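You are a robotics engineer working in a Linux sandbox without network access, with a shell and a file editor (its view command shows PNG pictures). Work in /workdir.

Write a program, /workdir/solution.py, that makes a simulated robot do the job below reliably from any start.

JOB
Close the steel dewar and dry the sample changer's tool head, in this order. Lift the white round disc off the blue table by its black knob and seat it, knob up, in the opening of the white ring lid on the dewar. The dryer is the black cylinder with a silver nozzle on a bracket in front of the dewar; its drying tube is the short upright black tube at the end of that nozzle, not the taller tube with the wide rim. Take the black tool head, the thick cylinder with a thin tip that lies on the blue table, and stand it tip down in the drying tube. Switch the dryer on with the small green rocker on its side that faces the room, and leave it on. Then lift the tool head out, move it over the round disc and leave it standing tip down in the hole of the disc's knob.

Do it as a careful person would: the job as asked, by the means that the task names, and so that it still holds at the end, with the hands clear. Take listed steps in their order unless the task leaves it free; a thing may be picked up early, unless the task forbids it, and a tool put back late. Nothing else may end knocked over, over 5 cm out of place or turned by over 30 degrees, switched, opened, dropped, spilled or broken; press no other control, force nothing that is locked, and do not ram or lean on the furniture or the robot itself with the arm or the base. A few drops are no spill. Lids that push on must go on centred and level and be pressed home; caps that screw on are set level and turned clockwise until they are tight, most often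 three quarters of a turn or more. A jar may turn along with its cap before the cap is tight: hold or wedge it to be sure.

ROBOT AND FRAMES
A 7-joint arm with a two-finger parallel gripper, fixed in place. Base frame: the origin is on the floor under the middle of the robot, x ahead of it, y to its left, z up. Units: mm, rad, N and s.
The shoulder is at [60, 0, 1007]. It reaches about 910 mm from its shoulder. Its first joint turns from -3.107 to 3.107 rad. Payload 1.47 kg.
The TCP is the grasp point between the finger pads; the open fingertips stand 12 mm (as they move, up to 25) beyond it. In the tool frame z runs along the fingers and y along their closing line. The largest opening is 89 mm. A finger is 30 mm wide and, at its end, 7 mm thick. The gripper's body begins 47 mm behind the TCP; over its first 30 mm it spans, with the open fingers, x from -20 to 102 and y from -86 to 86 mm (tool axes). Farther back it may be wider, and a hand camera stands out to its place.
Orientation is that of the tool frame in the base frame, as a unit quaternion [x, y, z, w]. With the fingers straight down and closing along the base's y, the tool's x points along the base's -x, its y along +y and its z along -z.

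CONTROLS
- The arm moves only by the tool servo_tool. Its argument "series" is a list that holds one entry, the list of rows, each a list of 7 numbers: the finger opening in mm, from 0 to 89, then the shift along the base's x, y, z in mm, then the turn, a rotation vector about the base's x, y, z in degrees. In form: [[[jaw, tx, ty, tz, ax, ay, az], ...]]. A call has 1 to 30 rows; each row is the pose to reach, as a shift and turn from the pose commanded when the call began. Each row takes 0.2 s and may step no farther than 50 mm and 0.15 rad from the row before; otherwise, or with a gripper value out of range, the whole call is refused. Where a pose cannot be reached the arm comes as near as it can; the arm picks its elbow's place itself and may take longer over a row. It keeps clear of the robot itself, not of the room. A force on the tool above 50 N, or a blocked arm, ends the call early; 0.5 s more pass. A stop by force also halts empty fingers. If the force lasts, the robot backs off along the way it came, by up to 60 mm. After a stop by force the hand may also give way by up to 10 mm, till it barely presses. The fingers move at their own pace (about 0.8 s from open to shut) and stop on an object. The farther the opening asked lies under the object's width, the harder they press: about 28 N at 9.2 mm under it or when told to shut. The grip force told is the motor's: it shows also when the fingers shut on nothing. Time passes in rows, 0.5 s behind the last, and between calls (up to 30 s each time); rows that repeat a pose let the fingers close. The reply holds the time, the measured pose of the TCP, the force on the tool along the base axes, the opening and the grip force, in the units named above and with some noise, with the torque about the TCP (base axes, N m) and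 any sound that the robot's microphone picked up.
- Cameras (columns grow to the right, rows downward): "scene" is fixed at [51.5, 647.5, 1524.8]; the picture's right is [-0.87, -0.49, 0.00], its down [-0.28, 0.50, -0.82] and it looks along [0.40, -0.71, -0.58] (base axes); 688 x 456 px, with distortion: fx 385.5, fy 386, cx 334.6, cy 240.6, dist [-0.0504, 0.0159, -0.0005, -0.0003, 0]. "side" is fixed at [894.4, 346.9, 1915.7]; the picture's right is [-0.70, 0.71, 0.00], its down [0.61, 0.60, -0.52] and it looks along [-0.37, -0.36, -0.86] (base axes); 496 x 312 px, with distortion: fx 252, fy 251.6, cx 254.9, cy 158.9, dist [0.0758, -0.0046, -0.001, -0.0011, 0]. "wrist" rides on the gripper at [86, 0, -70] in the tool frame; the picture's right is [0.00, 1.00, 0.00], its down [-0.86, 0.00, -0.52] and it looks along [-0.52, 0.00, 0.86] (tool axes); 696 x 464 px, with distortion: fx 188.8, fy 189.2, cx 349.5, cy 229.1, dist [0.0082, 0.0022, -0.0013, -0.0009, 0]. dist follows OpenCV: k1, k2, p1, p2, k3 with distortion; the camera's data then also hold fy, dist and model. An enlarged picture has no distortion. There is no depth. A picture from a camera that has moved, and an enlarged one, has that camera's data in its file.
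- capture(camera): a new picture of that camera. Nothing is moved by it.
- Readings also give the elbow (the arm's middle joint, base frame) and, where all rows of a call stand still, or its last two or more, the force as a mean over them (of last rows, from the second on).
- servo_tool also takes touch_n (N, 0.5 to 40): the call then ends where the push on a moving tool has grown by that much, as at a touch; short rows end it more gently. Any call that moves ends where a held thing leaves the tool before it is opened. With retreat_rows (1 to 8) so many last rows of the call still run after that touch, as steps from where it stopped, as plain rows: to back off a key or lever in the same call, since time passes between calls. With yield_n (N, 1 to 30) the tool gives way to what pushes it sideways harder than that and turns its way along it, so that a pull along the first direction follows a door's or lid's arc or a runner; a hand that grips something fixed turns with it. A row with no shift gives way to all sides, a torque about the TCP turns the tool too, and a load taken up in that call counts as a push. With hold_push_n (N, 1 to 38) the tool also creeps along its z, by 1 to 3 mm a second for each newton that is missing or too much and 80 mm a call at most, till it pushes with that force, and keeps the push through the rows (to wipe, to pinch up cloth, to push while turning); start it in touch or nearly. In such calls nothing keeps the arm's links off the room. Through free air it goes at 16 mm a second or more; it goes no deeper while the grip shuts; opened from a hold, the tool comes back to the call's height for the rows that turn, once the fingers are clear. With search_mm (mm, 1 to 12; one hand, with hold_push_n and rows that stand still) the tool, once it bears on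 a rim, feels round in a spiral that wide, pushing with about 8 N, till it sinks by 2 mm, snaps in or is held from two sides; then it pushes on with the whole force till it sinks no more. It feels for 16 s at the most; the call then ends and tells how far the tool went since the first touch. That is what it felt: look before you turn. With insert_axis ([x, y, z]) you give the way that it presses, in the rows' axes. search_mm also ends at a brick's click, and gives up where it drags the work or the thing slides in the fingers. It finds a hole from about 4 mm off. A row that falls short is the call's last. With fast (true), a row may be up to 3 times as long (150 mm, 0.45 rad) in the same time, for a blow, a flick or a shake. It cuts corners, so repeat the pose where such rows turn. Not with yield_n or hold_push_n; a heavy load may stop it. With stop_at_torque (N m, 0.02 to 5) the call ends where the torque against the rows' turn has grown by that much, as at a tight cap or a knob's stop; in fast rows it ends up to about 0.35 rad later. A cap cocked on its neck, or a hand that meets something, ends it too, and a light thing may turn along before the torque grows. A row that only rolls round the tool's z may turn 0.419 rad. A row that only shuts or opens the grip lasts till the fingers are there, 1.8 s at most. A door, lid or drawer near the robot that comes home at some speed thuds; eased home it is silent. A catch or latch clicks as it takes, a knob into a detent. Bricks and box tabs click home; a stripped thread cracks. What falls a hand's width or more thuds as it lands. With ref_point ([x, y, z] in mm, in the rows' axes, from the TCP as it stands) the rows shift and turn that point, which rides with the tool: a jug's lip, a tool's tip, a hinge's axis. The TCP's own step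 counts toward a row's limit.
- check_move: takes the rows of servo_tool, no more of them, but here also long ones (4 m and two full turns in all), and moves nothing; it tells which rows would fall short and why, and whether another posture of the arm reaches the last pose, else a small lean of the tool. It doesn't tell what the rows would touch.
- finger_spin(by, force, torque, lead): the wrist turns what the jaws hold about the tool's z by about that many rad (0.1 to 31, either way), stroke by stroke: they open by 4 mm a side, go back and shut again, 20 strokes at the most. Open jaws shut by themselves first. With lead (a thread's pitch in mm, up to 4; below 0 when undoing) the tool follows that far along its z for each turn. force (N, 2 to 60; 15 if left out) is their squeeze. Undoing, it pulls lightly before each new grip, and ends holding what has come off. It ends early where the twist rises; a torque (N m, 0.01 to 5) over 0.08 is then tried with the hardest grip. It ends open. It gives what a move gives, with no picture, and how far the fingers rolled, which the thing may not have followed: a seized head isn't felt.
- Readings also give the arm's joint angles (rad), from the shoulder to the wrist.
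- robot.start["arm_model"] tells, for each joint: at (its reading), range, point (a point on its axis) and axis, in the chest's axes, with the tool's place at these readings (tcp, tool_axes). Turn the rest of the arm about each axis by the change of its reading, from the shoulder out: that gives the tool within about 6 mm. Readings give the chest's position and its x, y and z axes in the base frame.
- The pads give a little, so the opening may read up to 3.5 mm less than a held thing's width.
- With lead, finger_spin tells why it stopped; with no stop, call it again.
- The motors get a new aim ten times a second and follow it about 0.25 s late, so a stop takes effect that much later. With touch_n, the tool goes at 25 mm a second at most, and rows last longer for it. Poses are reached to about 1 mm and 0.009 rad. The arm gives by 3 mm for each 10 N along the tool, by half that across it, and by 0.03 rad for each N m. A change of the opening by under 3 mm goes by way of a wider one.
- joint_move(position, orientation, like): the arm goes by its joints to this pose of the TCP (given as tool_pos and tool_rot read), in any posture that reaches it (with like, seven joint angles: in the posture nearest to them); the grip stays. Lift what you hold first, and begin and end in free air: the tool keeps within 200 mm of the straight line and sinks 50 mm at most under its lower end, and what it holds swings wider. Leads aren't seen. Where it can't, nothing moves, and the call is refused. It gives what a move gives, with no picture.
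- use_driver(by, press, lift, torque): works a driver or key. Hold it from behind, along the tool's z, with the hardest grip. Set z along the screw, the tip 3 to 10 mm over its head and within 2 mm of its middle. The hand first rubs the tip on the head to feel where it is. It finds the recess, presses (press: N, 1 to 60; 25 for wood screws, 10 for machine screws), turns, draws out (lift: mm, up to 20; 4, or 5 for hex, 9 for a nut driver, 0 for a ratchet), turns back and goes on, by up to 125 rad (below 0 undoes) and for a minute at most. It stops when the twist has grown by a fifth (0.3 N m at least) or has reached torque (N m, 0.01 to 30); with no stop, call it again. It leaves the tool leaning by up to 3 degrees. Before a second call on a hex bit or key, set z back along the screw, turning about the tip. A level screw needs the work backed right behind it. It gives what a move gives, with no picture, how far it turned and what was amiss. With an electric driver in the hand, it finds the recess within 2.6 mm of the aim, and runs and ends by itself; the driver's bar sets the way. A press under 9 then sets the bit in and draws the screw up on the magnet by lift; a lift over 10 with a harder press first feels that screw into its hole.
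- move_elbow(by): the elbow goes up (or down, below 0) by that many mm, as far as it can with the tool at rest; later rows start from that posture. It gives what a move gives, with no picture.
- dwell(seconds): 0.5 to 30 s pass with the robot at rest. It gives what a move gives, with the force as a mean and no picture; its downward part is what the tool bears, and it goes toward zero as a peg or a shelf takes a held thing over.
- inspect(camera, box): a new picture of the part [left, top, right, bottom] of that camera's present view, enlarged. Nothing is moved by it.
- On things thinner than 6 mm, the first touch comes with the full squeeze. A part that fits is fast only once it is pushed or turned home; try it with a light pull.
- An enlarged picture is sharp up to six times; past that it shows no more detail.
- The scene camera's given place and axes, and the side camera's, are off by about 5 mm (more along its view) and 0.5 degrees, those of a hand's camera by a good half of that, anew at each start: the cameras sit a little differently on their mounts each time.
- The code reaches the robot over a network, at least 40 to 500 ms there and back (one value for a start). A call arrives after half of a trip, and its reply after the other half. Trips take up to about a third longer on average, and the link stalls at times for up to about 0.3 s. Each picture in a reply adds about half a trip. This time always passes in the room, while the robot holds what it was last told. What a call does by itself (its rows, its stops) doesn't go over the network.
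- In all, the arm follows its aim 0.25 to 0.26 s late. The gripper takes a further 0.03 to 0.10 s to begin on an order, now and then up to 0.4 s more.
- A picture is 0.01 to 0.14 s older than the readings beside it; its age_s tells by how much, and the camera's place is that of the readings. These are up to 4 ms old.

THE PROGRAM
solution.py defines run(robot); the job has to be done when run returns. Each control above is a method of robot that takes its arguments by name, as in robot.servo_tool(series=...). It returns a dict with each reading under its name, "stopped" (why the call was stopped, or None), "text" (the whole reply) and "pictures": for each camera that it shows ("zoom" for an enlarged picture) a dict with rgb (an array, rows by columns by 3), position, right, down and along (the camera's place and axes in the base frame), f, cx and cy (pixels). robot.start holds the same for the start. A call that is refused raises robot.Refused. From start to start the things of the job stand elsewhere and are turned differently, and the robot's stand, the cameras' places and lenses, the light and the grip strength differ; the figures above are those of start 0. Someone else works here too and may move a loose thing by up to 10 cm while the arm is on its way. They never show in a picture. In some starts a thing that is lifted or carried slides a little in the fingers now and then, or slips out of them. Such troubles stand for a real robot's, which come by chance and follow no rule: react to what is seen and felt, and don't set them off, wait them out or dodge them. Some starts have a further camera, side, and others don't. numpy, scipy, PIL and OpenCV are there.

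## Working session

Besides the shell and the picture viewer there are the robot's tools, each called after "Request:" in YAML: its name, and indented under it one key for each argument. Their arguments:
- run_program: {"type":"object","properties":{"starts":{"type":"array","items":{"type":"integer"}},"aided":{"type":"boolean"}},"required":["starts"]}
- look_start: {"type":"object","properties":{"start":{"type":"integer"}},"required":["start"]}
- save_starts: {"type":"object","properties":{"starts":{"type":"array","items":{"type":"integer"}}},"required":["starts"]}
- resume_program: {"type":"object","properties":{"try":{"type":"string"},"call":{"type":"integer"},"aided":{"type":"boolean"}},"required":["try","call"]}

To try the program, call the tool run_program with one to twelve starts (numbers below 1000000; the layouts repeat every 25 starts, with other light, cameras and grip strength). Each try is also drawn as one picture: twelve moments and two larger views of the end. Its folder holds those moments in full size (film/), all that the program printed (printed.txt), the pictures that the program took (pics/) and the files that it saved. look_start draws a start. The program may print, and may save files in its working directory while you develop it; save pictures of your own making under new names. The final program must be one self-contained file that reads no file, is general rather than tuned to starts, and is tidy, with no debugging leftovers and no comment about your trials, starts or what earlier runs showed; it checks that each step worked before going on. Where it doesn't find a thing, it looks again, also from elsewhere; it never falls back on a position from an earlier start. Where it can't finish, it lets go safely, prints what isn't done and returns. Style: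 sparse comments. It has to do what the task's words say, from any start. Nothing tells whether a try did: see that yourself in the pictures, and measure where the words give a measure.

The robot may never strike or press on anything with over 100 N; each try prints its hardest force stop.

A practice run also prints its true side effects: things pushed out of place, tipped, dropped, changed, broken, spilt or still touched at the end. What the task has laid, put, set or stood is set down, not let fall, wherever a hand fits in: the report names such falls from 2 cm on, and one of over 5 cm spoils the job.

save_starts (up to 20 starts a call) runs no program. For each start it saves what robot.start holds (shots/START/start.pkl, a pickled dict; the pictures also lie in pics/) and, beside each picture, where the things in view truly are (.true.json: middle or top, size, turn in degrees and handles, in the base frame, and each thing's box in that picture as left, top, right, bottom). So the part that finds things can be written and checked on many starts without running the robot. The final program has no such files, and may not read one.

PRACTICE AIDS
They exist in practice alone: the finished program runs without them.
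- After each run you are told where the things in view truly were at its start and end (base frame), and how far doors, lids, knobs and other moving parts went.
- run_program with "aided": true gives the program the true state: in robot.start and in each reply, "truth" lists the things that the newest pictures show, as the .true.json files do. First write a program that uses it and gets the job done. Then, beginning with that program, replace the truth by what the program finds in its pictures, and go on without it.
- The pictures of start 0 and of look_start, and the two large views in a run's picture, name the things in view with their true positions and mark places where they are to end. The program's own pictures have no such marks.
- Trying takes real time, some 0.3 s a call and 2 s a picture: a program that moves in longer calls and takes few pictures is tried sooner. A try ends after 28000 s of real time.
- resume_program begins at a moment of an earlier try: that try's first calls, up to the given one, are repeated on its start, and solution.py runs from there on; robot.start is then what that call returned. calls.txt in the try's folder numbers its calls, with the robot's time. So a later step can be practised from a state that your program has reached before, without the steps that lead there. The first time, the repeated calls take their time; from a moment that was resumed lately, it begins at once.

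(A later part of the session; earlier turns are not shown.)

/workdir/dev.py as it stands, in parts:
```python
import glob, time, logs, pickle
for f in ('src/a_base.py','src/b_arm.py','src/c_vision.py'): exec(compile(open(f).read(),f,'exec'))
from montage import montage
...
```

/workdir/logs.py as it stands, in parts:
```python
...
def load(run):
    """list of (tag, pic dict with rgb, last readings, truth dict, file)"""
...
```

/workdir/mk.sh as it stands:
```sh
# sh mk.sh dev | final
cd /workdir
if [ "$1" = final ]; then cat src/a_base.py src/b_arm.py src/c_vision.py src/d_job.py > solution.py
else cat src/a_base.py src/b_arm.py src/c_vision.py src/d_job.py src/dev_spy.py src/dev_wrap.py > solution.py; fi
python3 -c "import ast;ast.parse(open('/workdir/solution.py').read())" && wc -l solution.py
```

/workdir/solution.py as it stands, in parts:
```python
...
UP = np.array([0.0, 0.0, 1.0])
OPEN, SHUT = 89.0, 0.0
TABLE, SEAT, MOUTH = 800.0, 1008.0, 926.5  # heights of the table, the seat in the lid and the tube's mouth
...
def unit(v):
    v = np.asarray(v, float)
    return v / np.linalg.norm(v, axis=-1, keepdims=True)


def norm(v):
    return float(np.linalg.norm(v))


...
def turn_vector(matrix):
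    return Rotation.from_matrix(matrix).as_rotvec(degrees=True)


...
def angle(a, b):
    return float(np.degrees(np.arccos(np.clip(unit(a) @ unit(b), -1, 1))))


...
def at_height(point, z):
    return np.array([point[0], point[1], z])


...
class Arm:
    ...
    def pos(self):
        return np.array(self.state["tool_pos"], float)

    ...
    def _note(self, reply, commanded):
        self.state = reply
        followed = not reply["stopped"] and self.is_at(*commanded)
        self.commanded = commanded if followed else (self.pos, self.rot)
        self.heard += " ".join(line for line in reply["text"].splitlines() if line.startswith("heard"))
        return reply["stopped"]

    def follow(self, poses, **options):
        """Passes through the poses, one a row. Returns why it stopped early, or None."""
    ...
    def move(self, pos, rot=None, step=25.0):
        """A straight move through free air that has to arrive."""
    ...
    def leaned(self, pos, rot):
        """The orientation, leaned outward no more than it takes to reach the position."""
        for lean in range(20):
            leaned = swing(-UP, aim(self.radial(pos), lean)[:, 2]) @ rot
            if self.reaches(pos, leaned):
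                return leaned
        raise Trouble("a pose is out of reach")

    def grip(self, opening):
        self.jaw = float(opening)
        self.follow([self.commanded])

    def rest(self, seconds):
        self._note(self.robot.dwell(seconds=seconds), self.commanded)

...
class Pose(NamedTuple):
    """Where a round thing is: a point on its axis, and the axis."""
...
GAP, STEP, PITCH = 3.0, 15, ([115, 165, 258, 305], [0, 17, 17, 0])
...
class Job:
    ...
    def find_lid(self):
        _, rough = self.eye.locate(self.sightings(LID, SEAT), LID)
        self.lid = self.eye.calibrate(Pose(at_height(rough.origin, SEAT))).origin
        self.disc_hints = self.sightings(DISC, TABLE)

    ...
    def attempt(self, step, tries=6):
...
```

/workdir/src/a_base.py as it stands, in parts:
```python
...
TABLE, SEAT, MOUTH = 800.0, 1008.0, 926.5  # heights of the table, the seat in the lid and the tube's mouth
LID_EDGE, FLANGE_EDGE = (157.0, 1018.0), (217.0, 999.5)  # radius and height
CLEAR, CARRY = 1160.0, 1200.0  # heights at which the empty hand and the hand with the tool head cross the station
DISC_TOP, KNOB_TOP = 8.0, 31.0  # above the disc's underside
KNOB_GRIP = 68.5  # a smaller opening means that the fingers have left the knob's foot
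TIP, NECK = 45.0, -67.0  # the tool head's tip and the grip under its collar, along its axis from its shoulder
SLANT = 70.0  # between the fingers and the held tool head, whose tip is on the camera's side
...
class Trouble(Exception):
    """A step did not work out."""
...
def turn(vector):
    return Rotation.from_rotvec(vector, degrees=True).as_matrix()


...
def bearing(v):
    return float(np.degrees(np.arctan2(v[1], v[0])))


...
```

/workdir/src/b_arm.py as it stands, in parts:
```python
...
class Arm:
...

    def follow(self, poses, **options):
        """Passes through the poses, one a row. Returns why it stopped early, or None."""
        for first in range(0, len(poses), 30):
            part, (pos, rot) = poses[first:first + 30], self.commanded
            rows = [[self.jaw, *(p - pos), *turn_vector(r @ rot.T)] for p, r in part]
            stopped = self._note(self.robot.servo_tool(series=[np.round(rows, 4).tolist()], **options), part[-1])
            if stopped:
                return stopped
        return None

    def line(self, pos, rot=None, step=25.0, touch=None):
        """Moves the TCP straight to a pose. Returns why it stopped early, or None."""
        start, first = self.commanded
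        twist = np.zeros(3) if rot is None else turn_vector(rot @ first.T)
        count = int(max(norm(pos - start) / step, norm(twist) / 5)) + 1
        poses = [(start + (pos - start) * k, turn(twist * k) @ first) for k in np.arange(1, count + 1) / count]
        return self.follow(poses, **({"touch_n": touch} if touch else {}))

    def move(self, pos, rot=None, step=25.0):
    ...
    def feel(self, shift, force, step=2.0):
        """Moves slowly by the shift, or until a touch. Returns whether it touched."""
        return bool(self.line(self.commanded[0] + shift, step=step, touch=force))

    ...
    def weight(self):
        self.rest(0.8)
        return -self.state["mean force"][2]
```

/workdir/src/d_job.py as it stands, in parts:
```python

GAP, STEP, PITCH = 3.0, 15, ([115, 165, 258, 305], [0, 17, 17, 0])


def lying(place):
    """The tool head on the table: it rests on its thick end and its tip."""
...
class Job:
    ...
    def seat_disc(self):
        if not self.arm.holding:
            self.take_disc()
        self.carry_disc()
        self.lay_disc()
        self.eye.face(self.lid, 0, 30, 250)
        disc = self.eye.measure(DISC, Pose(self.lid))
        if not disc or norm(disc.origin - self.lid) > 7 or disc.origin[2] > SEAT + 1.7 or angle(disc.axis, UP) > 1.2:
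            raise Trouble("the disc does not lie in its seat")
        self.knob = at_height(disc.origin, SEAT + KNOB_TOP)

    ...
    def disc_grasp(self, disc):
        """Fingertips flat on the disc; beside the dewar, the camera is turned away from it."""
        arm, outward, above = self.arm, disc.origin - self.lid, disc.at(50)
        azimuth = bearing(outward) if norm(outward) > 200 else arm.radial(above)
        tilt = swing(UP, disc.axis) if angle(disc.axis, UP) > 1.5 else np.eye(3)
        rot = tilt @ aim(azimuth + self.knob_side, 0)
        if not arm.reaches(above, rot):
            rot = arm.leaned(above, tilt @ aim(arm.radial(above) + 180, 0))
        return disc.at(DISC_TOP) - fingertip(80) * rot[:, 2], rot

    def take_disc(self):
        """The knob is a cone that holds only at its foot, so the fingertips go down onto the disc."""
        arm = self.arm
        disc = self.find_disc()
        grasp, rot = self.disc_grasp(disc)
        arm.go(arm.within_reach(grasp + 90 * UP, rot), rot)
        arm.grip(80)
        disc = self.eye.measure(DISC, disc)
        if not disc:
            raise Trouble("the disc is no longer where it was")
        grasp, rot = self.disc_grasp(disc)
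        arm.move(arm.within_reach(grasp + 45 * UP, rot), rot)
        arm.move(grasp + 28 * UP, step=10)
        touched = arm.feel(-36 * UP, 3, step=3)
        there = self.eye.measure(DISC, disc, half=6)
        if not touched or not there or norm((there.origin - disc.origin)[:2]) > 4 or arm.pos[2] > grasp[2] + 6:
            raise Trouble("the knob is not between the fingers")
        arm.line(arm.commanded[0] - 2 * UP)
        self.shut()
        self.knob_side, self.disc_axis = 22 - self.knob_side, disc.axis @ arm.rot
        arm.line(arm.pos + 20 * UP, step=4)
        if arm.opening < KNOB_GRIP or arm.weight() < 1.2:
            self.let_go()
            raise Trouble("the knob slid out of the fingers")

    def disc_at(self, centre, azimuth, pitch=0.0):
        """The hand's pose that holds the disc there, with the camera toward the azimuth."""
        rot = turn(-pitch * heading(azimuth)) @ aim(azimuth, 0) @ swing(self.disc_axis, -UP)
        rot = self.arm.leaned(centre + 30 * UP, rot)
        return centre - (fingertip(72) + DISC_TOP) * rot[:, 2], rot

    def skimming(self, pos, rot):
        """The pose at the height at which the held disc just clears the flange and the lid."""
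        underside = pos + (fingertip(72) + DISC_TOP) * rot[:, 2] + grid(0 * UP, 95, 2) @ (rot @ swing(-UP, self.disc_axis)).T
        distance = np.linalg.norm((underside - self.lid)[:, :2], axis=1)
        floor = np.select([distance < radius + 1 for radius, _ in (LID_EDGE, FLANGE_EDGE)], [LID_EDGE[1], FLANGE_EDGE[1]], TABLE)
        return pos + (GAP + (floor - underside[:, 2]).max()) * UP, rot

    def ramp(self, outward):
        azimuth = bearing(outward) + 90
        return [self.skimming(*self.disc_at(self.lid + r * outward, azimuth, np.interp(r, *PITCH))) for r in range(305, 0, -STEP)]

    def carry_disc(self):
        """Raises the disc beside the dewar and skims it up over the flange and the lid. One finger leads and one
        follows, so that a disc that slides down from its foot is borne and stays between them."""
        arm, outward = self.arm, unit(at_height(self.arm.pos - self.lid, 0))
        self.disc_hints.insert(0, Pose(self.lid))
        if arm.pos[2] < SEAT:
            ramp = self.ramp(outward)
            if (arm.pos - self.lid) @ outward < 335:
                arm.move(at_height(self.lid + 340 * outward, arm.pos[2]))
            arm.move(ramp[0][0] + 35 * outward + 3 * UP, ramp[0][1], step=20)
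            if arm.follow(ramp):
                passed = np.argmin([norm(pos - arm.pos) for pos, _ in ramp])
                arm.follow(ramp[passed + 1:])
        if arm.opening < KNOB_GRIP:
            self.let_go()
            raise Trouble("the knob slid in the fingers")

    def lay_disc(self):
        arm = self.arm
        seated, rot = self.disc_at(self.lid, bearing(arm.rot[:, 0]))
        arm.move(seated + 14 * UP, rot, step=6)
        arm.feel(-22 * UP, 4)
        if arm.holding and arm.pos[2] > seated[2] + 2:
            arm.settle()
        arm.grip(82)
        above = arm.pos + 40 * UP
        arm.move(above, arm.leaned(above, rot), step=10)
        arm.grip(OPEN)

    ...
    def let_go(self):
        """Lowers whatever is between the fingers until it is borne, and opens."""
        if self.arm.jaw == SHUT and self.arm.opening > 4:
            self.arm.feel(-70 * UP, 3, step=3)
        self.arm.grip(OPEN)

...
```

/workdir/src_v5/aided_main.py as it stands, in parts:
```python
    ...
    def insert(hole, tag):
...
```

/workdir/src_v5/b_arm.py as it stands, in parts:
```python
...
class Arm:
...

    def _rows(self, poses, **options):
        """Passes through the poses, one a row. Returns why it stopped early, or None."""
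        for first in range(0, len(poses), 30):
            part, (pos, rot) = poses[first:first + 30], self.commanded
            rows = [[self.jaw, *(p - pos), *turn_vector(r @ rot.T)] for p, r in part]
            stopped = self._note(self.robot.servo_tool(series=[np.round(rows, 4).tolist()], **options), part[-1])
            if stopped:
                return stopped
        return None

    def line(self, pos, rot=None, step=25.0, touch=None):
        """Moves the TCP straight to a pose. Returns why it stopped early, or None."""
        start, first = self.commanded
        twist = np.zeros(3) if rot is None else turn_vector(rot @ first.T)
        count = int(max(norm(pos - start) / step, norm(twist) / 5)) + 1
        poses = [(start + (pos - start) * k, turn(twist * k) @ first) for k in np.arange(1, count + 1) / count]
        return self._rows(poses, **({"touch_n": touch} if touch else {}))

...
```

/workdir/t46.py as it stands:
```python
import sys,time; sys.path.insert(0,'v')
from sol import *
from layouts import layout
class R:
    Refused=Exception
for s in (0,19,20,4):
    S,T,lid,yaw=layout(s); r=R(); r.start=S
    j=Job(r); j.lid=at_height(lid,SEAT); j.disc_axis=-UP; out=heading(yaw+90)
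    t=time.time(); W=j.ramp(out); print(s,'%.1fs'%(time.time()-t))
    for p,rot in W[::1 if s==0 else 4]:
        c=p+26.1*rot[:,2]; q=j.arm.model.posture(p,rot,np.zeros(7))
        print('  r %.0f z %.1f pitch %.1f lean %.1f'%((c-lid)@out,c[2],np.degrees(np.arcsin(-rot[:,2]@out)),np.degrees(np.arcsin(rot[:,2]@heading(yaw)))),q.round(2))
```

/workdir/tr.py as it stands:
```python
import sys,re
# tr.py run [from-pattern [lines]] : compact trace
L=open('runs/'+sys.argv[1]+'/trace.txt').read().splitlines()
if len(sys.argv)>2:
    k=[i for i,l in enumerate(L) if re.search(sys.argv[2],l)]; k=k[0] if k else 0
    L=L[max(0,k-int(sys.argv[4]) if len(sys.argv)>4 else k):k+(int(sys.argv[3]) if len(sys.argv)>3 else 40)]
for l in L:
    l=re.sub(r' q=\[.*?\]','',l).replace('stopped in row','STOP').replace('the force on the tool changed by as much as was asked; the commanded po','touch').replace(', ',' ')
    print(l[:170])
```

```bash
cd /workdir; sed -i 's/aim(arm.radial(above) + 180, 0))/aim(arm.radial(above), 0))/; s/azimuth = bearing(outward) + 90/azimuth = bearing(outward) - 90/' src/d_job.py; sh mk.sh final; cp solution.py v/sol.py; python3 t46.py
```

```text
974 solution.py
0 15.9s
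  r 305 z 1002.5 pitch 0.0 lean 0.0 [0.14 0.57 0.   1.09 0.   1.49 0.14]
  r 290 z 995.6 pitch 5.4 lean -0.0 [ 0.16  0.57 -0.01  1.1  -0.09  1.49  0.16]
  r 275 z 991.4 pitch 10.9 lean -0.0 [ 0.18  0.58 -0.01  1.11 -0.18  1.49  0.19]
  r 260 z 989.9 pitch 16.3 lean -0.0 [ 0.2   0.58 -0.02  1.12 -0.27  1.5   0.21]
  r 245 z 994.4 pitch 17.0 lean -0.0 [ 0.18  0.57 -0.02  1.12 -0.28  1.5   0.19]
  r 230 z 998.7 pitch 17.0 lean -0.0 [ 0.16  0.56 -0.02  1.13 -0.28  1.5   0.17]
  r 215 z 1003.4 pitch 17.0 lean -0.0 [ 0.13  0.56 -0.02  1.13 -0.29  1.5   0.14]
  r 200 z 1007.8 pitch 17.0 lean -0.0 [ 0.11  0.55 -0.02  1.13 -0.29  1.5   0.12]
  r 185 z 1012.5 pitch 17.0 lean -0.0 [ 0.08  0.54 -0.02  1.12 -0.29  1.5   0.09]
  r 170 z 1017.2 pitch 17.0 lean -0.0 [ 0.06  0.54 -0.02  1.11 -0.29  1.5   0.07]
  r 155 z 1021.7 pitch 13.6 lean -0.0 [ 0.01  0.54 -0.01  1.09 -0.23  1.51  0.01]
  r 140 z 1023.5 pitch 8.5 lean -0.0 [-0.06  0.56 -0.01  1.05 -0.14  1.52 -0.06]
  r 125 z 1023.0 pitch 3.4 lean -0.0 [-0.12  0.58 -0.    1.01 -0.06  1.54 -0.12]
  r 110 z 1021.0 pitch 0.0 lean 0.0 [-0.17  0.6   0.    0.97 -0.    1.56 -0.17]
  r 95 z 1021.0 pitch 0.0 lean 0.0 [-0.2   0.62  0.    0.95 -0.    1.58 -0.2 ]
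  r 80 z 1021.0 pitch 0.0 lean 0.0 [-0.22  0.64  0.    0.91 -0.    1.59 -0.22]
  r 65 z 1021.0 pitch 0.0 lean 0.0 [-0.24  0.66 -0.    0.87  0.    1.6  -0.24]
  r 50 z 1021.0 pitch 0.0 lean 0.0 [-0.26  0.69  0.    0.83 -0.    1.62 -0.27]
  r 35 z 1021.0 pitch 0.0 lean 0.0 [-0.29  0.73  0.    0.77 -0.    1.64 -0.29]
  r 20 z 1021.0 pitch 0.0 lean 0.0 [-0.31  0.77 -0.    0.7   0.    1.67 -0.31]
  r 5 z 1022.7 pitch 0.3 lean 0.9 [-0.33  0.77  0.    0.7  -0.    1.66 -0.33]
19 7.9s
  r 305 z 1002.5 pitch 0.0 lean 0.0 [ 0.1  -0.36 -0.    2.23  0.    1.28  0.1 ]
  r 245 z 994.4 pitch 17.0 lean -0.0 [ 0.12 -0.35  0.01  2.26 -0.3   1.29  0.23]
  r 185 z 1012.5 pitch 17.0 lean -0.0 [-0.04 -0.37  0.01  2.23 -0.3   1.28  0.06]
  r 125 z 1023.0 pitch 3.4 lean -0.0 [-0.34 -0.3   0.    2.12 -0.06  1.31 -0.32]
  r 65 z 1021.0 pitch 0.0 lean 0.0 [-0.5  -0.2  -0.    2.02  0.    1.32 -0.5 ]
  r 5 z 1021.0 pitch 0.0 lean 0.0 [-0.62 -0.09 -0.    1.91  0.    1.32 -0.62]
20 11.3s
  r 305 z 1002.5 pitch 0.0 lean 0.0 [1.   0.45 0.   1.26 0.   1.43 0.22]
  r 245 z 994.4 pitch 17.0 lean -0.0 [ 1.04  0.47 -0.02  1.28 -0.28  1.47  0.28]
  r 185 z 1012.5 pitch 17.0 lean -0.0 [ 0.94  0.42 -0.01  1.3  -0.29  1.47  0.18]
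  r 125 z 1023.0 pitch 3.4 lean 0.0 [ 0.73  0.4  -0.    1.28 -0.06  1.46 -0.05]
  r 65 z 1021.0 pitch 0.0 lean 0.0 [ 0.6   0.44  0.    1.22  0.    1.48 -0.19]
  r 5 z 1021.0 pitch 0.0 lean 0.0 [ 0.5   0.51 -0.    1.12 -0.    1.51 -0.28]
4 12.1s
  r 305 z 1002.5 pitch 0.0 lean 0.0 [ 1.16  0.59 -0.    1.04 -0.    1.5   0.37]
  r 245 z 994.4 pitch 17.0 lean -0.0 [ 1.2   0.63 -0.02  1.02 -0.26  1.61  0.4 ]
  r 185 z 1012.5 pitch 17.0 lean -0.0 [ 1.11  0.53 -0.02  1.13 -0.27  1.57  0.32]
  r 125 z 1023.0 pitch 3.4 lean 0.0 [ 0.9   0.41 -0.    1.26 -0.06  1.47  0.12]
  r 65 z 1021.0 pitch 0.0 lean 0.0 [ 0.77  0.4  -0.    1.29 -0.    1.45 -0.02]
  r 5 z 1021.0 pitch 0.0 lean 0.0 [ 0.67  0.42 -0.    1.26 -0.    1.46 -0.12]
```

```bash
cd /workdir; cat > src/exp21.py <<'E'

SAVE_PICS = False
def _run(robot):
    job = Job(robot); arm = job.arm; T = robot.truth
    job.find_lid(); lid = job.lid
    key = int(round(robot.start['truth'][0]['centre'][0]))
    home = np.array(T['round disc']['centre']); out = unit(at_height(home - lid, 0))
    home = at_height(lid + 370 * out, TABLE)
    ramp = None
    for v in PLAN(robot):
        if not job.attempt(job.take_disc, 2): print('NOT RECOVERED'); return
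        job.disc_axis = -UP
        ramp = ramp or job.ramp(out); rs = list(range(305, 0, -STEP))
        if arm.pos[2] > SEAT:
            arm.move(at_height(arm.pos, 1075)); arm.move(at_height(lid + 345 * out, 1075), ramp[0][1])
        elif (arm.pos - lid) @ out < 335: arm.move(at_height(lid + 340 * out, arm.pos[2]))
        arm.move(ramp[0][0] + 35 * out + 3 * UP, ramp[0][1], step=20)
        p, r = arm.commanded
        k0 = int(np.argmin([abs(x - v) for x in rs]))
        rows = [[76 if k0 <= k < k0 + 2 else SHUT, *(a - p), *turn_vector(b @ r.T)] for k, (a, b) in enumerate(ramp)]
        stop = arm._note(robot.servo_tool(series=[np.round(rows, 3).tolist()]), ramp[-1])
        at = (arm.pos - lid) @ out
        if stop: arm.follow(ramp[np.argmin([norm(a - arm.pos) for a, _ in ramp]) + 1:])
        o, F = arm.opening, arm.state['ft_force']
        arm.grip(OPEN); arm.rest(1); arm.move(arm.pos + 60 * UP, arm.leaned(arm.pos + 60 * UP, arm.rot)); robot.capture(camera='wrist'); robot.capture(camera='scene'); t = T['round disc']; c = np.array(t['centre']) - lid
        port = np.array(T['disc port']['top']) - t['centre']
        print('slack at', rs[k0], 'stop %.0f' % at if stop else '', 'o', o, '-> v %.0f u %.0f z %.0f tilt %d' % (c @ out, c @ np.cross(out, UP), t['centre'][2], angle(port, -UP)))
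        if angle(port, -UP) > 60: return
        job.disc_hints.insert(0, Pose(at_height(t['centre'], t['centre'][2] - 15)))
def PLAN(robot):
    x = round(robot.start['truth'][0]['centre'][0]) + round(robot.start['truth'][0]['centre'][1])
    return [[185, 215, 230, 245, 260, 275], [305, 290, 275, 260, 245, 230]][PICK.get(x, x % 2)]
PICK = {}
E
sh mk.sh dev; cat src/exp21.py >> solution.py
```

```text
1047 solution.py
```

Request:
run_program:
  starts: [13,14,17,6]
  aided: true

```text
start 13: the program ran to its end; ended at 230 s after 103 calls; force stops 0; side effects: right lamp tipped; right lamp was pushed out of place; disc was dropped, not set down; picture: runs/051_start13/film.png
truly, at the start (base frame, mm): round disc middle [605.0, 170.0, 815.0], turned -171.0 degrees; ring lid seat top [629.0, -218.0, 1008.0], turned -90.0 degrees; tool head middle [602.0, 422.0, 825.0], turned -90.0 degrees; drying tube top [385.0, -604.0, 882.0], turned -90.0 degrees; disc port top [605.0, 170.0, 786.0], turned -171.0 degrees; ring lid middle [629.0, -218.0, 1005.0], turned -90.0 degrees
truly, at the end (base frame, mm): round disc middle [739.0, 130.0, 815.0], turned 176.0 degrees; ring lid seat top [629.0, -218.0, 1008.0], turned -90.0 degrees; tool head middle [602.0, 422.0, 825.0], turned -90.0 degrees; drying tube top [385.0, -604.0, 882.0], turned -90.0 degrees; disc port top [739.0, 130.0, 845.0], turned 176.0 degrees; ring lid middle [629.0, -218.0, 1005.0], turned -90.0 degrees; blue sample pin middle [695.0, -199.0, 881.0], turned -90.0 degrees; white sample pin middle [677.0, -267.0, 881.0], turned -90.0 degrees; green sample pin middle [685.0, -291.0, 881.0], turned -90.0 degrees; red sample pin middle [665.0, -305.0, 881.0], turned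 -90.0 degrees; green sample puck middle [695.0, -178.0, 862.0], turned -90.0 degrees; blue sample puck middle [665.0, -284.0, 862.0], turned -90.0 degrees; cream cable tag middle [618.0, -54.0, 834.0], turned to -0.0 degrees (shut -70.0, open 70.0); yellow cable tag middle [631.0, -48.0, 825.0], turned to 0.0 degrees (shut -70.0, open 70.0); small spot lamp middle [848.0, -16.0, 943.0], turned -90.0 degrees; spot lamp lead middle [799.0, 9.0, 883.0]
truly, parts that move: yellow cable tag turns from -70 (shut) to 70 (open) degrees: 0 at the start, 0 to 0 on the way, 0 at the end; dryer switch turns from 12 (shut) to -12 (open) degrees: 12 at the start, 12 to 12 on the way, 12 at the end; right mirror knob turns from -150 (shut) to 150 (open) degrees: 40 at the start, 40 to 40 on the way, 40 at the end; left mirror knob turns from -150 (shut) to 150 (open) degrees: 0 at the start, 0 to 0 on the way, 0 at the end; cream cable tag turns from -70 (shut) to 70 (open) degrees: -0 at the start, -0 to -0 on the way, -0 at the end; goniometer turntable turns from -16 (shut) to 16 (open) degrees: 0 at the start, 0 to 0 on the way, 0 at the end
slack at 305  o 0.1 -> v 349 u 22 z 815 tilt 0
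slack at 290  o 0.1 -> v 346 u 88 z 820 tilt 1
slack at 275  o 0.0 -> v 336 u -48 z 846 tilt 20
slack at 260  o 0.0 -> v 341 u 131 z 815 tilt 180

start 14: the program crashed; ended at 62 s after 29 calls; force stops 0; side effects: none; picture: runs/051_start14/film.png
truly, at the start (base frame, mm): round disc middle [244.0, 559.0, 815.0], turned 22.0 degrees; ring lid seat top [528.0, 291.0, 1008.0], turned -45.0 degrees; tool head middle [56.0, 724.0, 825.0], turned -45.0 degrees; drying tube top [628.0, -154.0, 882.0], turned -45.0 degrees; disc port top [244.0, 559.0, 786.0], turned 22.0 degrees; ring lid middle [528.0, 291.0, 1005.0], turned -45.0 degrees
truly, at the end (base frame, mm): round disc middle [248.0, 556.0, 815.0], turned 17.0 degrees; ring lid seat top [528.0, 291.0, 1008.0], turned -45.0 degrees; tool head middle [56.0, 724.0, 825.0], turned -45.0 degrees; drying tube top [628.0, -154.0, 882.0], turned -45.0 degrees; disc port top [248.0, 556.0, 786.0], turned 17.0 degrees; right shutter lamp middle [407.0, 652.0, 885.0], turned -45.0 degrees; x-ray lamp middle [363.0, 717.0, 885.0], turned -45.0 degrees; yellow cable tag middle [409.0, 413.0, 825.0], turned to 0.0 degrees (shut -70.0, open 70.0); spot lamp lead middle [488.0, 571.0, 883.0]; left shutter lamp middle [336.0, 798.0, 885.0], turned -45.0 degrees; lamp lead middle [458.0, 689.0, 809.0]; lamp lead middle [425.0, 729.0, 809.0]; small spot lamp middle [540.0, 589.0, 943.0], turned -45.0 degrees; lamp lead middle [402.0, 783.0, 809.0]; left mirror knob middle [408.0, 850.0, 1039.0], turned to 0.0 degrees (shut -150.0, open 150.0); right mirror knob middle [565.0, 701.0, 1033.0], turned to 40.0 degrees (shut -150.0, open 150.0)
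truly, parts that move: dryer switch turns from 12 (shut) to -12 (open) degrees: 12 at the start, 12 to 12 on the way, 12 at the end; right mirror knob turns from -150 (shut) to 150 (open) degrees: 40 at the start, 40 to 40 on the way, 40 at the end; cream cable tag turns from -70 (shut) to 70 (open) degrees: -0 at the start, -0 to -0 on the way, -0 at the end; yellow cable tag turns from -70 (shut) to 70 (open) degrees: 0 at the start, 0 to 0 on the way, 0 at the end; left mirror knob turns from -150 (shut) to 150 (open) degrees: 0 at the start, 0 to 0 on the way, 0 at the end
Traceback (most recent call last):
  File "solution.py", line 1046, in run
    try: _run(robot)
         ~~~~^^^^^^^
  File "solution.py", line 1064, in _run
    arm.move(ramp[0][0] + 35 * out + 3 * UP, ramp[0][1], step=20)
    ~~~~~~~~^^^^^^^^^^^^^^^^^^^^^^^^^^^^^^^^^^^^^^^^^^^^^^^^^^^^^
  File "solution.py", line 193, in move
    raise Trouble("a move was stopped: " + stopped)
<run_path>.Trouble: a move was stopped: stopped in row 7: the held thing left the tool; the commanded pose is now the measured one

start 17: the program ran to its end; ended at 168 s after 84 calls; force stops 0; side effects: none; picture: runs/051_start17/film.png
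truly, at the start (base frame, mm): round disc middle [641.0, 151.0, 815.0], turned -13.0 degrees; ring lid seat top [629.0, -168.0, 1008.0], turned -90.0 degrees; tool head middle [602.0, 472.0, 825.0], turned -90.0 degrees; drying tube top [385.0, -554.0, 882.0], turned -90.0 degrees; disc port top [641.0, 151.0, 786.0], turned -13.0 degrees; ring lid middle [629.0, -168.0, 1005.0], turned -90.0 degrees
truly, at the end (base frame, mm): round disc middle [626.0, 211.0, 815.0], turned 49.0 degrees; ring lid seat top [629.0, -171.0, 1008.0], turned -90.0 degrees; tool head middle [602.0, 472.0, 825.0], turned -90.0 degrees; drying tube top [385.0, -554.0, 882.0], turned -90.0 degrees; disc port top [626.0, 211.0, 845.0], turned 49.0 degrees; ring lid middle [629.0, -171.0, 1005.0], turned -90.0 degrees; blue sample pin middle [695.0, -149.0, 881.0], turned -90.0 degrees; white sample pin middle [677.0, -217.0, 881.0], turned -90.0 degrees; green sample pin middle [685.0, -241.0, 881.0], turned -90.0 degrees; red sample pin middle [665.0, -255.0, 881.0], turned -90.0 degrees; green sample puck middle [695.0, -128.0, 862.0], turned -90.0 degrees; blue sample puck middle [665.0, -234.0, 862.0], turned -90.0 degrees; cream cable tag middle [618.0, -4.0, 834.0], turned to -0.0 degrees (shut -70.0, open 70.0); yellow cable tag middle [631.0, 2.0, 825.0], turned to 0.0 degrees (shut -70.0, open 70.0); small spot lamp middle [848.0, 34.0, 943.0], turned -90.0 degrees; spot lamp lead middle [799.0, 59.0, 883.0]
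truly, parts that move: cream cable tag turns from -70 (shut) to 70 (open) degrees: -0 at the start, -0 to -0 on the way, -0 at the end; yellow cable tag turns from -70 (shut) to 70 (open) degrees: 0 at the start, 0 to 0 on the way, 0 at the end; dryer switch turns from 12 (shut) to -12 (open) degrees: 12 at the start, 12 to 12 on the way, 12 at the end; right mirror knob turns from -150 (shut) to 150 (open) degrees: 40 at the start, 40 to 40 on the way, 40 at the end; left mirror knob turns from -150 (shut) to 150 (open) degrees: 0 at the start, 0 to 0 on the way, 0 at the end; goniometer turntable turns from -16 (shut) to 16 (open) degrees: 0 at the start, 0 to 0 on the way, 0 at the end
slack at 185  o 45.9 -> v 9 u 2 z 1030 tilt 6
slack at 215 stop 22 o 0.0 -> v 35 u -1 z 1033 tilt 13
slack at 230  o 0.0 -> v 378 u -17 z 815 tilt 180

start 6: the program crashed; ended at 185 s after 100 calls; force stops 2, the hardest at 57 N; side effects: disc was dropped, not set down; picture: runs/051_start6/film.png
truly, at the start (base frame, mm): round disc middle [284.0, 627.0, 815.0], turned -123.0 degrees; ring lid seat top [563.0, 326.0, 1008.0], turned -45.0 degrees; tool head middle [91.0, 760.0, 825.0], turned -45.0 degrees; drying tube top [664.0, -119.0, 882.0], turned -45.0 degrees; disc port top [284.0, 627.0, 786.0], turned -123.0 degrees; ring lid middle [563.0, 326.0, 1005.0], turned -45.0 degrees
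truly, at the end (base frame, mm): round disc middle [330.0, 574.0, 815.0], turned -31.0 degrees; ring lid seat top [563.0, 326.0, 1008.0], turned -45.0 degrees; tool head middle [91.0, 760.0, 825.0], turned -45.0 degrees; drying tube top [664.0, -119.0, 882.0], turned -45.0 degrees; disc port top [330.0, 574.0, 786.0], turned -31.0 degrees; right shutter lamp middle [442.0, 688.0, 885.0], turned -45.0 degrees; yellow cable tag middle [445.0, 448.0, 825.0], turned to 0.0 degrees (shut -70.0, open 70.0); spot lamp lead middle [523.0, 607.0, 883.0]; x-ray lamp middle [398.0, 752.0, 885.0], turned -45.0 degrees; lamp lead middle [493.0, 724.0, 809.0]; lamp lead middle [460.0, 765.0, 809.0]; small spot lamp middle [575.0, 624.0, 943.0], turned -45.0 degrees; left shutter lamp middle [371.0, 834.0, 885.0], turned -45.0 degrees; lamp lead middle [437.0, 818.0, 809.0]; right mirror knob middle [600.0, 737.0, 1033.0], turned to 40.0 degrees (shut -150.0, open 150.0); ring lid middle [563.0, 326.0, 1005.0], turned -45.0 degrees
truly, parts that move: dryer switch turns from 12 (shut) to -12 (open) degrees: 12 at the start, 12 to 12 on the way, 12 at the end; left mirror knob turns from -150 (shut) to 150 (open) degrees: 0 at the start, 0 to 0 on the way, 0 at the end; right mirror knob turns from -150 (shut) to 150 (open) degrees: 40 at the start, 40 to 40 on the way, 40 at the end; cream cable tag turns from -70 (shut) to 70 (open) degrees: -0 at the start, -0 to -0 on the way, -0 at the end; yellow cable tag turns from -70 (shut) to 70 (open) degrees: 0 at the start, 0 to 0 on the way, 0 at the end; goniometer turntable turns from -16 (shut) to 16 (open) degrees: 0 at the start, 0 to 0 on the way, 0 at the end
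slack at 305  o 0.1 -> v 337 u -2 z 815 tilt 0
slack at 290  o 0.0 -> v 303 u 7 z 818 tilt 1
slack at 275 stop 290 o 42.0 -> v 322 u -9 z 815 tilt 0
Traceback (most recent call last):
  File "solution.py", line 1046, in run
    try: _run(robot)
         ~~~~^^^^^^^
  File "solution.py", line 1064, in _run
    arm.move(ramp[0][0] + 35 * out + 3 * UP, ramp[0][1], step=20)
    ~~~~~~~~^^^^^^^^^^^^^^^^^^^^^^^^^^^^^^^^^^^^^^^^^^^^^^^^^^^^^
  File "solution.py", line 193, in move
    raise Trouble("a move was stopped: " + stopped)
<run_path>.Trouble: a move was stopped: stopped in row 3: the held thing left the tool; the commanded pose is now the measured one
```

```bash
cd /workdir; python3 tr.py 051_start14 | tail -8; echo; python3 tr.py 051_start6 | tail -42; python3 - <<'E'
import pickle
for r in ('051_start14','051_start6'):
    L=pickle.load(open('/workdir/runs/%s/log.pkl'%r,'rb'))
    print(r,[ (e['out']['gripper_force']) for e in L[-4:] if 'gripper_force' in e['out']], L[-1]['out']['text'][:600])
E
```

```text
#23 servo t=46 p=[243.4 559.3 823.5] F=[0.7 0.6 0.7] o=79.8 STOP 13: touch 
#24 inspect measure-disc | round disc [244.0 559.0 815.0] t0 y22.0 | tool head [56.0 724.0 825.0] t83 y-45.0
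      BEST measure q=0.68 [243.2 559.0 800.2] tilt 0.5 az 144
#25 servo t=47 p=[243.5 559.5 823.3] F=[-0.4 -0.3 3.2] o=80.7  
#26 servo t=49 p=[244.1 560.5 826.6] F=[0.6 -1.3 10.0] o=70.8  
#27 servo t=51 p=[243.8 560.0 846.4] F=[-0.4 -0.7 -3.9] o=70.6  
#28 dwell t=53 p=[243.9 559.9 846.0] F=[1.2 1.1 -4.0] o=70.6  
#29 servo t=62 p=[254.8 549.7 903.5] F=[0.8 0.4 0.3] o=0.0 STOP 7: the held thing left the tool; the commanded pose is now the measured one 

      BEST measure q=0.98 [362.1 553.4 802.8] tilt 1.9 az 99
#66 servo t=132 p=[363.3 554.0 873.1] F=[0.2 0.0 0.0] o=80.1  
#67 servo t=133 p=[363.0 554.1 855.1] F=[0.7 -0.3 0.7] o=80.1  
#68 servo t=136 p=[361.7 554.9 826.7] F=[-0.8 -0.1 0.7] o=80.1 STOP 12: touch 
#69 inspect measure-disc | round disc [362.0 553.0 818.0] t2 y29.0 | tool head [91.0 760.0 825.0] t83 y-45.0
      BEST measure q=0.75 [362.3 554.0 803.1] tilt 2.4 az 108
#70 servo t=137 p=[362.0 555.2 826.5] F=[-1.2 -0.4 2.7] o=80.1  
#71 servo t=139 p=[361.6 555.3 829.4] F=[-1.4 -0.8 7.5] o=71.0  
#72 servo t=141 p=[362.0 554.2 848.7] F=[0.2 -0.4 -2.1] o=71.0  
#73 dwell t=142 p=[362.0 554.3 848.3] F=[-0.4 -1.2 -2.7] o=71.0  
#74 servo t=143 p=[331.9 574.9 848.4] F=[-0.4 0.3 -0.3] o=62.1  
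#75 servo t=148 p=[331.9 574.5 1031.8] F=[-0.3 -0.4 -2.4] o=42.9  
#76 servo t=150 p=[360.9 534.1 1032.1] F=[-2.4 1.6 -1.3] o=77.3 STOP 7: the force on the tool passed its limit at 55 N (the readings are from af 
#77 servo t=151 p=[344.4 546.6 1026.0] F=[-4.6 3.6 -0.5] o=42.0 STOP 4: the force on the tool passed its limit at 57 N (the readings are from af 
#78 servo t=152 p=[347.1 544.4 1024.0] F=[-0.4 -0.3 -0.3] o=88.8  
#79 dwell t=154 p=[347.1 544.4 1023.9] F=[0.7 -1.1 0.7] o=88.8  
#80 servo t=156 p=[349.2 543.2 1082.1] F=[0.6 -0.8 -0.4] o=88.8  
#81 capture start | round disc [338.0 556.0 815.0] t0 y-31.0 | tool head [91.0 760.0 825.0] t83 y-45.0
#82 capture start | round disc [338.0 556.0 815.0] t0 y-31.0 | tool head [91.0 760.0 825.0] t83 y-45.0
>> take_disc
>> locate
#83 servo t=160 p=[310.5 460.6 1160.0] F=[0.3 -0.2 -0.4] o=88.8  
#84 joint t=162 p=[294.3 470.7 1114.6] F=[0.2 -1.2 -0.2] o=88.8  
#85 capture locate | round disc [338.0 556.0 815.0] t0 y-31.0 | tool head [91.0 760.0 825.0] t83 y-45.0
#86 inspect measure-disc | round disc [338.0 556.0 815.0] t0 y-31.0 | tool head [91.0 760.0 825.0] t83 y-45.0
      BEST measure q=1.00 [338.1 556.1 800.4] tilt 0.2 az 64
#87 joint t=167 p=[298.0 475.3 1159.7] F=[-0.2 -0.7 -0.1] o=88.8  
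#88 servo t=170 p=[338.4 557.3 914.3] F=[0.2 -0.5 0.2] o=88.8  
#89 servo t=171 p=[338.3 556.5 913.3] F=[-1.4 0.6 0.3] o=79.7  
#90 inspect measure-disc | round disc [338.0 556.0 815.0] t0 y-31.0 | tool head [91.0 760.0 825.0] t83 y-45.0
      BEST measure q=0.97 [337.6 556.5 800.2] tilt 0.0 az 81
#91 servo t=173 p=[338.8 557.2 868.3] F=[0.1 -0.8 0.2] o=79.7  
#92 servo t=174 p=[337.8 556.3 852.0] F=[-0.5 -0.5 -0.6] o=79.7  
#93 servo t=177 p=[337.7 557.0 823.6] F=[0.0 0.7 1.3] o=79.7 STOP 12: touch 
#94 inspect measure-disc | round disc [338.0 556.0 815.0] t0 y-31.0 | tool head [91.0 760.0 825.0] t83 y-45.0
      BEST measure q=0.81 [337.3 556.6 800.3] tilt 0.6 az 154
#95 servo t=178 p=[337.6 556.6 823.4] F=[-2.3 -2.3 4.6] o=80.2  
#96 servo t=180 p=[338.4 557.5 826.6] F=[-2.7 -2.2 6.9] o=70.1  
#97 servo t=182 p=[338.3 556.5 846.4] F=[-0.2 -0.5 -2.5] o=70.1  
#98 dwell t=183 p=[338.3 556.5 846.3] F=[0.6 0.5 -3.0] o=70.1  
#99 servo t=184 p=[332.6 575.0 850.3] F=[0.0 0.6 1.0] o=70.1  
#100 servo t=185 p=[331.6 574.2 860.3] F=[-0.4 0.5 0.8] o=0.1 STOP 3: the held thing left the tool; the commanded pose is now the measured one 
051_start14 [27.8, 27.6, 27.1, 22.9] t: 62.3
tool_pos: [254.8, 549.7, 903.5]
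tool_rot: [0.583, 0.813, 0.002, -0.002]
ft_force: [0.8, 0.4, 0.3]
ft_torque: [-0.01, 0.01, 0.01]
opening: 0.0
gripper_force: 22.9
joint angles: [1.239, 0.431, -0.014, 1.655, 0.01, 1.052, -0.675]
elbow: [117.7, 162.2, 1250.7]
joints allow a turn about the tool's z of: [4.189, -2.967]
chest position: [0.0, -0.1, 1007.1]
chest axes: [[1.0, 0.0, 0.0], [0.0, 1.0, 0.0001], [0.0, -0.0001, 1.0]]
stopped in row 7: the held thing left the tool; the commanded pose is now the measured one
051_start6 [27.9, 27.6, 0.1, 22.6] t: 185.2
tool_pos: [331.6, 574.2, 860.3]
tool_rot: [0.271, 0.963, 0.001, 0.0]
ft_force: [-0.4, 0.5, 0.8]
ft_torque: [-0.02, 0.0, 0.02]
opening: 0.1
gripper_force: 22.6
joint angles: [1.091, 0.663, 0.052, 1.415, -0.037, 1.061, -1.445]
elbow: [162.9, 200.1, 1206.7]
joints allow a turn about the tool's z of: [4.887, -1.745]
chest position: [-0.1, -0.2, 1006.9]
chest axes: [[1.0, 0.0, 0.0], [0.0, 1.0, 0.0001], [0.0, -0.0001, 1.0]]
stops so far: 2, the hardest at 57 N
stopped in row 3: the held thing left the tool; the commanded pose is now the measured one
```

```bash
cd /workdir; python3 - <<'E'
def sub(path, old, new):
    s=open(path).read(); assert s.count(old)==1,(path,old,s.count(old)); open(path,'w').write(s.replace(old,new))
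sub('src/a_base.py','''LID_EDGE, FLANGE_EDGE = (157.0, 1018.0), (217.0, 999.5)  # radius and height
''','')
sub('src/a_base.py','''TIP, NECK =''','''# The disc's way from beside the flange onto the lid: distance from the lid's middle, height and pitch.
RAMP = ((324, 1004, 0), (295, 992, 9), (268, 988, 17), (165, 1020, 17), (138, 1024, 8), (105, 1022, 0))
TIP, NECK =''')
sub('src/b_arm.py','''    def follow(self, poses, **options):''','''    def _rows(self, poses, **options):''')
s=open('src/b_arm.py').read().replace('self.follow(','self._rows('); open('src/b_arm.py','w').write(s)
sub('src/b_arm.py','''    def line(self, pos, rot=None, step=25.0, touch=None):
        """Moves the TCP straight to a pose. Returns why it stopped early, or None."""
        start, first = self.commanded
        twist = np.zeros(3) if rot is None else turn_vector(rot @ first.T)
        count = int(max(norm(pos - start) / step, norm(twist) / 5)) + 1
        poses = [(start + (pos - start) * k, turn(twist * k) @ first) for k in np.arange(1, count + 1) / count]
        return self._rows(poses, **({"touch_n": touch} if touch else {}))
''','''    def path(self, corners, step=25.0, touch=None):
        """Moves the TCP straight from pose to pose. Returns why it stopped early, or None."""
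        poses = []
        for (start, first), (pos, rot) in zip([self.commanded, *corners], corners):
            twist = turn_vector(rot @ first.T)
            count = int(max(norm(pos - start) / step, norm(twist) / 5)) + 1
            poses += [(start + (pos - start) * k, turn(twist * k) @ first) for k in np.arange(1, count + 1) / count]
        return self._rows(poses, **({"touch_n": touch} if touch else {}))

    def line(self, pos, rot=None, step=25.0, touch=None):
        return self.path([(pos, self.commanded[1] if rot is None else rot)], step, touch)
''')
s=open('src/d_job.py').read()
s=s.replace('''GAP, STEP, PITCH = 3.0, 15, ([115, 165, 258, 305], [0, 17, 17, 0])


''','')
a=s.index('    def skimming(self, pos, rot):'); b=s.index('        arm.feel(-22 * UP, 4)')
s=s[:a]+'''    def carry_disc(self):
        """Raises the disc beside the dewar and takes it closely over the flange and the lid's edge. One finger
        leads and one follows, so that a disc that slides is borne at once and stays between them."""
        arm, outward = self.arm, unit(at_height(self.arm.pos - self.lid, 0))
        ramp = [self.disc_at(at_height(self.lid + distance * outward, height), bearing(outward) - 90, pitch)
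                for distance, height, pitch in RAMP]
        foot = ramp[0][0] + 8 * outward
        if (foot - arm.pos) @ outward > 0:
            arm.move(at_height(foot, arm.pos[2]))
            self.check_knob()
        arm.move(foot, ramp[0][1], step=20)
        self.check_knob()
        arm.path(ramp, step=30)
        self.disc_hints.insert(0, Pose(self.lid))
        self.check_knob()

    def check_knob(self):
        if self.arm.opening < KNOB_GRIP or self.arm.weight() < 1.2:
            self.let_go()
            raise Trouble("the knob slid in the fingers")

    def lay_disc(self):
        arm = self.arm
        seated, rot = self.disc_at(self.lid, bearing(arm.rot[:, 0]))
        arm.move(seated + 16 * UP, rot, step=15)
'''+s[b:]
s=s.replace('''        arm.feel(-22 * UP, 4)
        if arm.holding and''','''        arm.feel(-24 * UP, 4)
        if arm.holding and''')
s=s.replace('''        if arm.opening < KNOB_GRIP or arm.weight() < 1.2:
            self.let_go()
            raise Trouble("the knob slid out of the fingers")
''','''        self.check_knob()
''')
s=s.replace('''            self.take_disc()
        self.carry_disc()
''','''            self.take_disc()
        self.check_knob()
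        if self.arm.pos[2] < SEAT:
            self.carry_disc()
''').replace('''        arm.line(arm.pos + 20 * UP, step=4)
        self.check_knob()
''','''        arm.line(arm.pos + 20 * UP, step=4)
''')
s=s.replace('''            self.arm.feel(-70 * UP, 3, step=3)''','''            self.arm.feel((TABLE - self.arm.pos[2]) * UP, 2, step=4)''')
open('src/d_job.py','w').write(s)
E
sed -n '/def seat_disc/,/def stand_tool_in_tube/p' src/d_job.py
```

```text
    def seat_disc(self):
        if not self.arm.holding:
            self.take_disc()
        self.check_knob()
        if self.arm.pos[2] < SEAT:
            self.carry_disc()
        self.lay_disc()
        self.eye.face(self.lid, 0, 30, 250)
        disc = self.eye.measure(DISC, Pose(self.lid))
        if not disc or norm(disc.origin - self.lid) > 7 or disc.origin[2] > SEAT + 1.7 or angle(disc.axis, UP) > 1.2:
            raise Trouble("the disc does not lie in its seat")
        self.knob = at_height(disc.origin, SEAT + KNOB_TOP)

    def find_disc(self):
        while True:
            thing, disc = self.eye.locate(self.disc_hints, DISC, UPTURNED_DISC)
            self.disc_hints.insert(0, Pose(disc.origin))
            if self.along_table is None:
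                self.along_table = bearing(disc.origin - self.lid)
            if thing is DISC:
                return disc
            self.turn_disc_over(disc.origin)

    def toward_rim(self, centre):
        """The azimuth in which the hand gets at the rim of a disc on the table without folding the arm too far."""
        distance = norm((centre - self.arm.model.shoulder)[:2])
        return self.arm.radial(centre) - np.interp(distance, [380, 480], [50, 27])

    def turn_disc_over(self, centre):
        """Pinches the rim of the upturned disc, rolls it over above the table and lays it down like a page."""
        arm, azimuth = self.arm, self.toward_rim(centre)
        beside = at_height(centre, TABLE + 40) - 120 * heading(azimuth)
        arm.go(beside + 90 * UP, aim(azimuth, 52, 90))
        arm.grip(44)
        arm.line(beside, step=8, touch=3)
        arm.feel(41 * heading(azimuth), 4, step=4)
        self.shut()
        arm.move(at_height(arm.pos, TABLE + 170), step=10)
        if not 3 < arm.opening < 12:
            raise Trouble("the fingers missed the rim of the upturned disc")
        centre = at_height(self.lid + 390 * heading(self.along_table), TABLE)
        azimuth = self.toward_rim(centre)
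        over = centre - 43 * heading(azimuth)
        for roll in (90, 0, -90):
            arm.travel(over + 170 * UP, aim(azimuth, 52, roll))
        arm.line(over + 100 * UP, step=6, touch=1.5)
        arm.grip(44)
        arm.line(over - 40 * heading(azimuth) + 42 * UP, step=6, touch=6)
        arm.move(arm.pos - 45 * heading(azimuth), step=8)
        arm.move(arm.pos - 60 * arm.rot[:, 2] + 60 * UP)
        arm.grip(OPEN)
        self.disc_hints.insert(0, Pose(centre))

    def disc_grasp(self, disc):
        """Fingertips flat on the disc; beside the dewar, the camera is turned away from it."""
        arm, outward, above = self.arm, disc.origin - self.lid, disc.at(50)
        azimuth = bearing(outward) if norm(outward) > 200 else arm.radial(above)
        tilt = swing(UP, disc.axis) if angle(disc.axis, UP) > 1.5 else np.eye(3)
        rot = tilt @ aim(azimuth + self.knob_side, 0)
        if not arm.reaches(above, rot):
            rot = arm.leaned(above, tilt @ aim(arm.radial(above), 0))
        return disc.at(DISC_TOP) - fingertip(80) * rot[:, 2], rot

    def take_disc(self):
        """The knob is a cone that holds only at its foot, so the fingertips go down onto the disc."""
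        arm = self.arm
        disc = self.find_disc()
        grasp, rot = self.disc_grasp(disc)
        arm.go(arm.within_reach(grasp + 90 * UP, rot), rot)
        arm.grip(80)
        disc = self.eye.measure(DISC, disc)
        if not disc:
            raise Trouble("the disc is no longer where it was")
        grasp, rot = self.disc_grasp(disc)
        arm.move(arm.within_reach(grasp + 45 * UP, rot), rot)
        arm.move(grasp + 28 * UP, step=10)
        touched = arm.feel(-36 * UP, 3, step=3)
        there = self.eye.measure(DISC, disc, half=6)
        if not touched or not there or norm((there.origin - disc.origin)[:2]) > 4 or arm.pos[2] > grasp[2] + 6:
            raise Trouble("the knob is not between the fingers")
        arm.line(arm.commanded[0] - 2 * UP)
        self.shut()
        self.knob_side, self.disc_axis = 22 - self.knob_side, disc.axis @ arm.rot
        arm.line(arm.pos + 20 * UP, step=4)

    def disc_at(self, centre, azimuth, pitch=0.0):
        """The hand's pose that holds the disc there, with the camera toward the azimuth."""
        rot = turn(-pitch * heading(azimuth)) @ aim(azimuth, 0) @ swing(self.disc_axis, -UP)
        rot = self.arm.leaned(centre + 30 * UP, rot)
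        return centre - (fingertip(72) + DISC_TOP) * rot[:, 2], rot

    def carry_disc(self):
        """Raises the disc beside the dewar and takes it closely over the flange and the lid's edge. One finger
        leads and one follows, so that a disc that slides is borne at once and stays between them."""
        arm, outward = self.arm, unit(at_height(self.arm.pos - self.lid, 0))
        ramp = [self.disc_at(at_height(self.lid + distance * outward, height), bearing(outward) - 90, pitch)
                for distance, height, pitch in RAMP]
        foot = ramp[0][0] + 8 * outward
        if (foot - arm.pos) @ outward > 0:
            arm.move(at_height(foot, arm.pos[2]))
            self.check_knob()
        arm.move(foot, ramp[0][1], step=20)
        self.check_knob()
        arm.path(ramp, step=30)
        self.disc_hints.insert(0, Pose(self.lid))
        self.check_knob()

    def check_knob(self):
        if self.arm.opening < KNOB_GRIP or self.arm.weight() < 1.2:
            self.let_go()
            raise Trouble("the knob slid in the fingers")

    def lay_disc(self):
        arm = self.arm
        seated, rot = self.disc_at(self.lid, bearing(arm.rot[:, 0]))
        arm.move(seated + 16 * UP, rot, step=15)
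        arm.feel(-24 * UP, 4)
        if arm.holding and arm.pos[2] > seated[2] + 2:
            arm.settle()
        arm.grip(82)
        above = arm.pos + 40 * UP
        arm.move(above, arm.leaned(above, rot), step=10)
        arm.grip(OPEN)

    def shut(self):
        self.arm.grip(SHUT)
        self.taken_at = self.arm.pos, self.arm.rot

    def let_go(self):
        """Lowers whatever is between the fingers until it is borne, and opens."""
        if self.arm.jaw == SHUT and self.arm.opening > 4:
            self.arm.feel((TABLE - self.arm.pos[2]) * UP, 2, step=4)
        self.arm.grip(OPEN)

    def stand_tool_in_tube(self):
```

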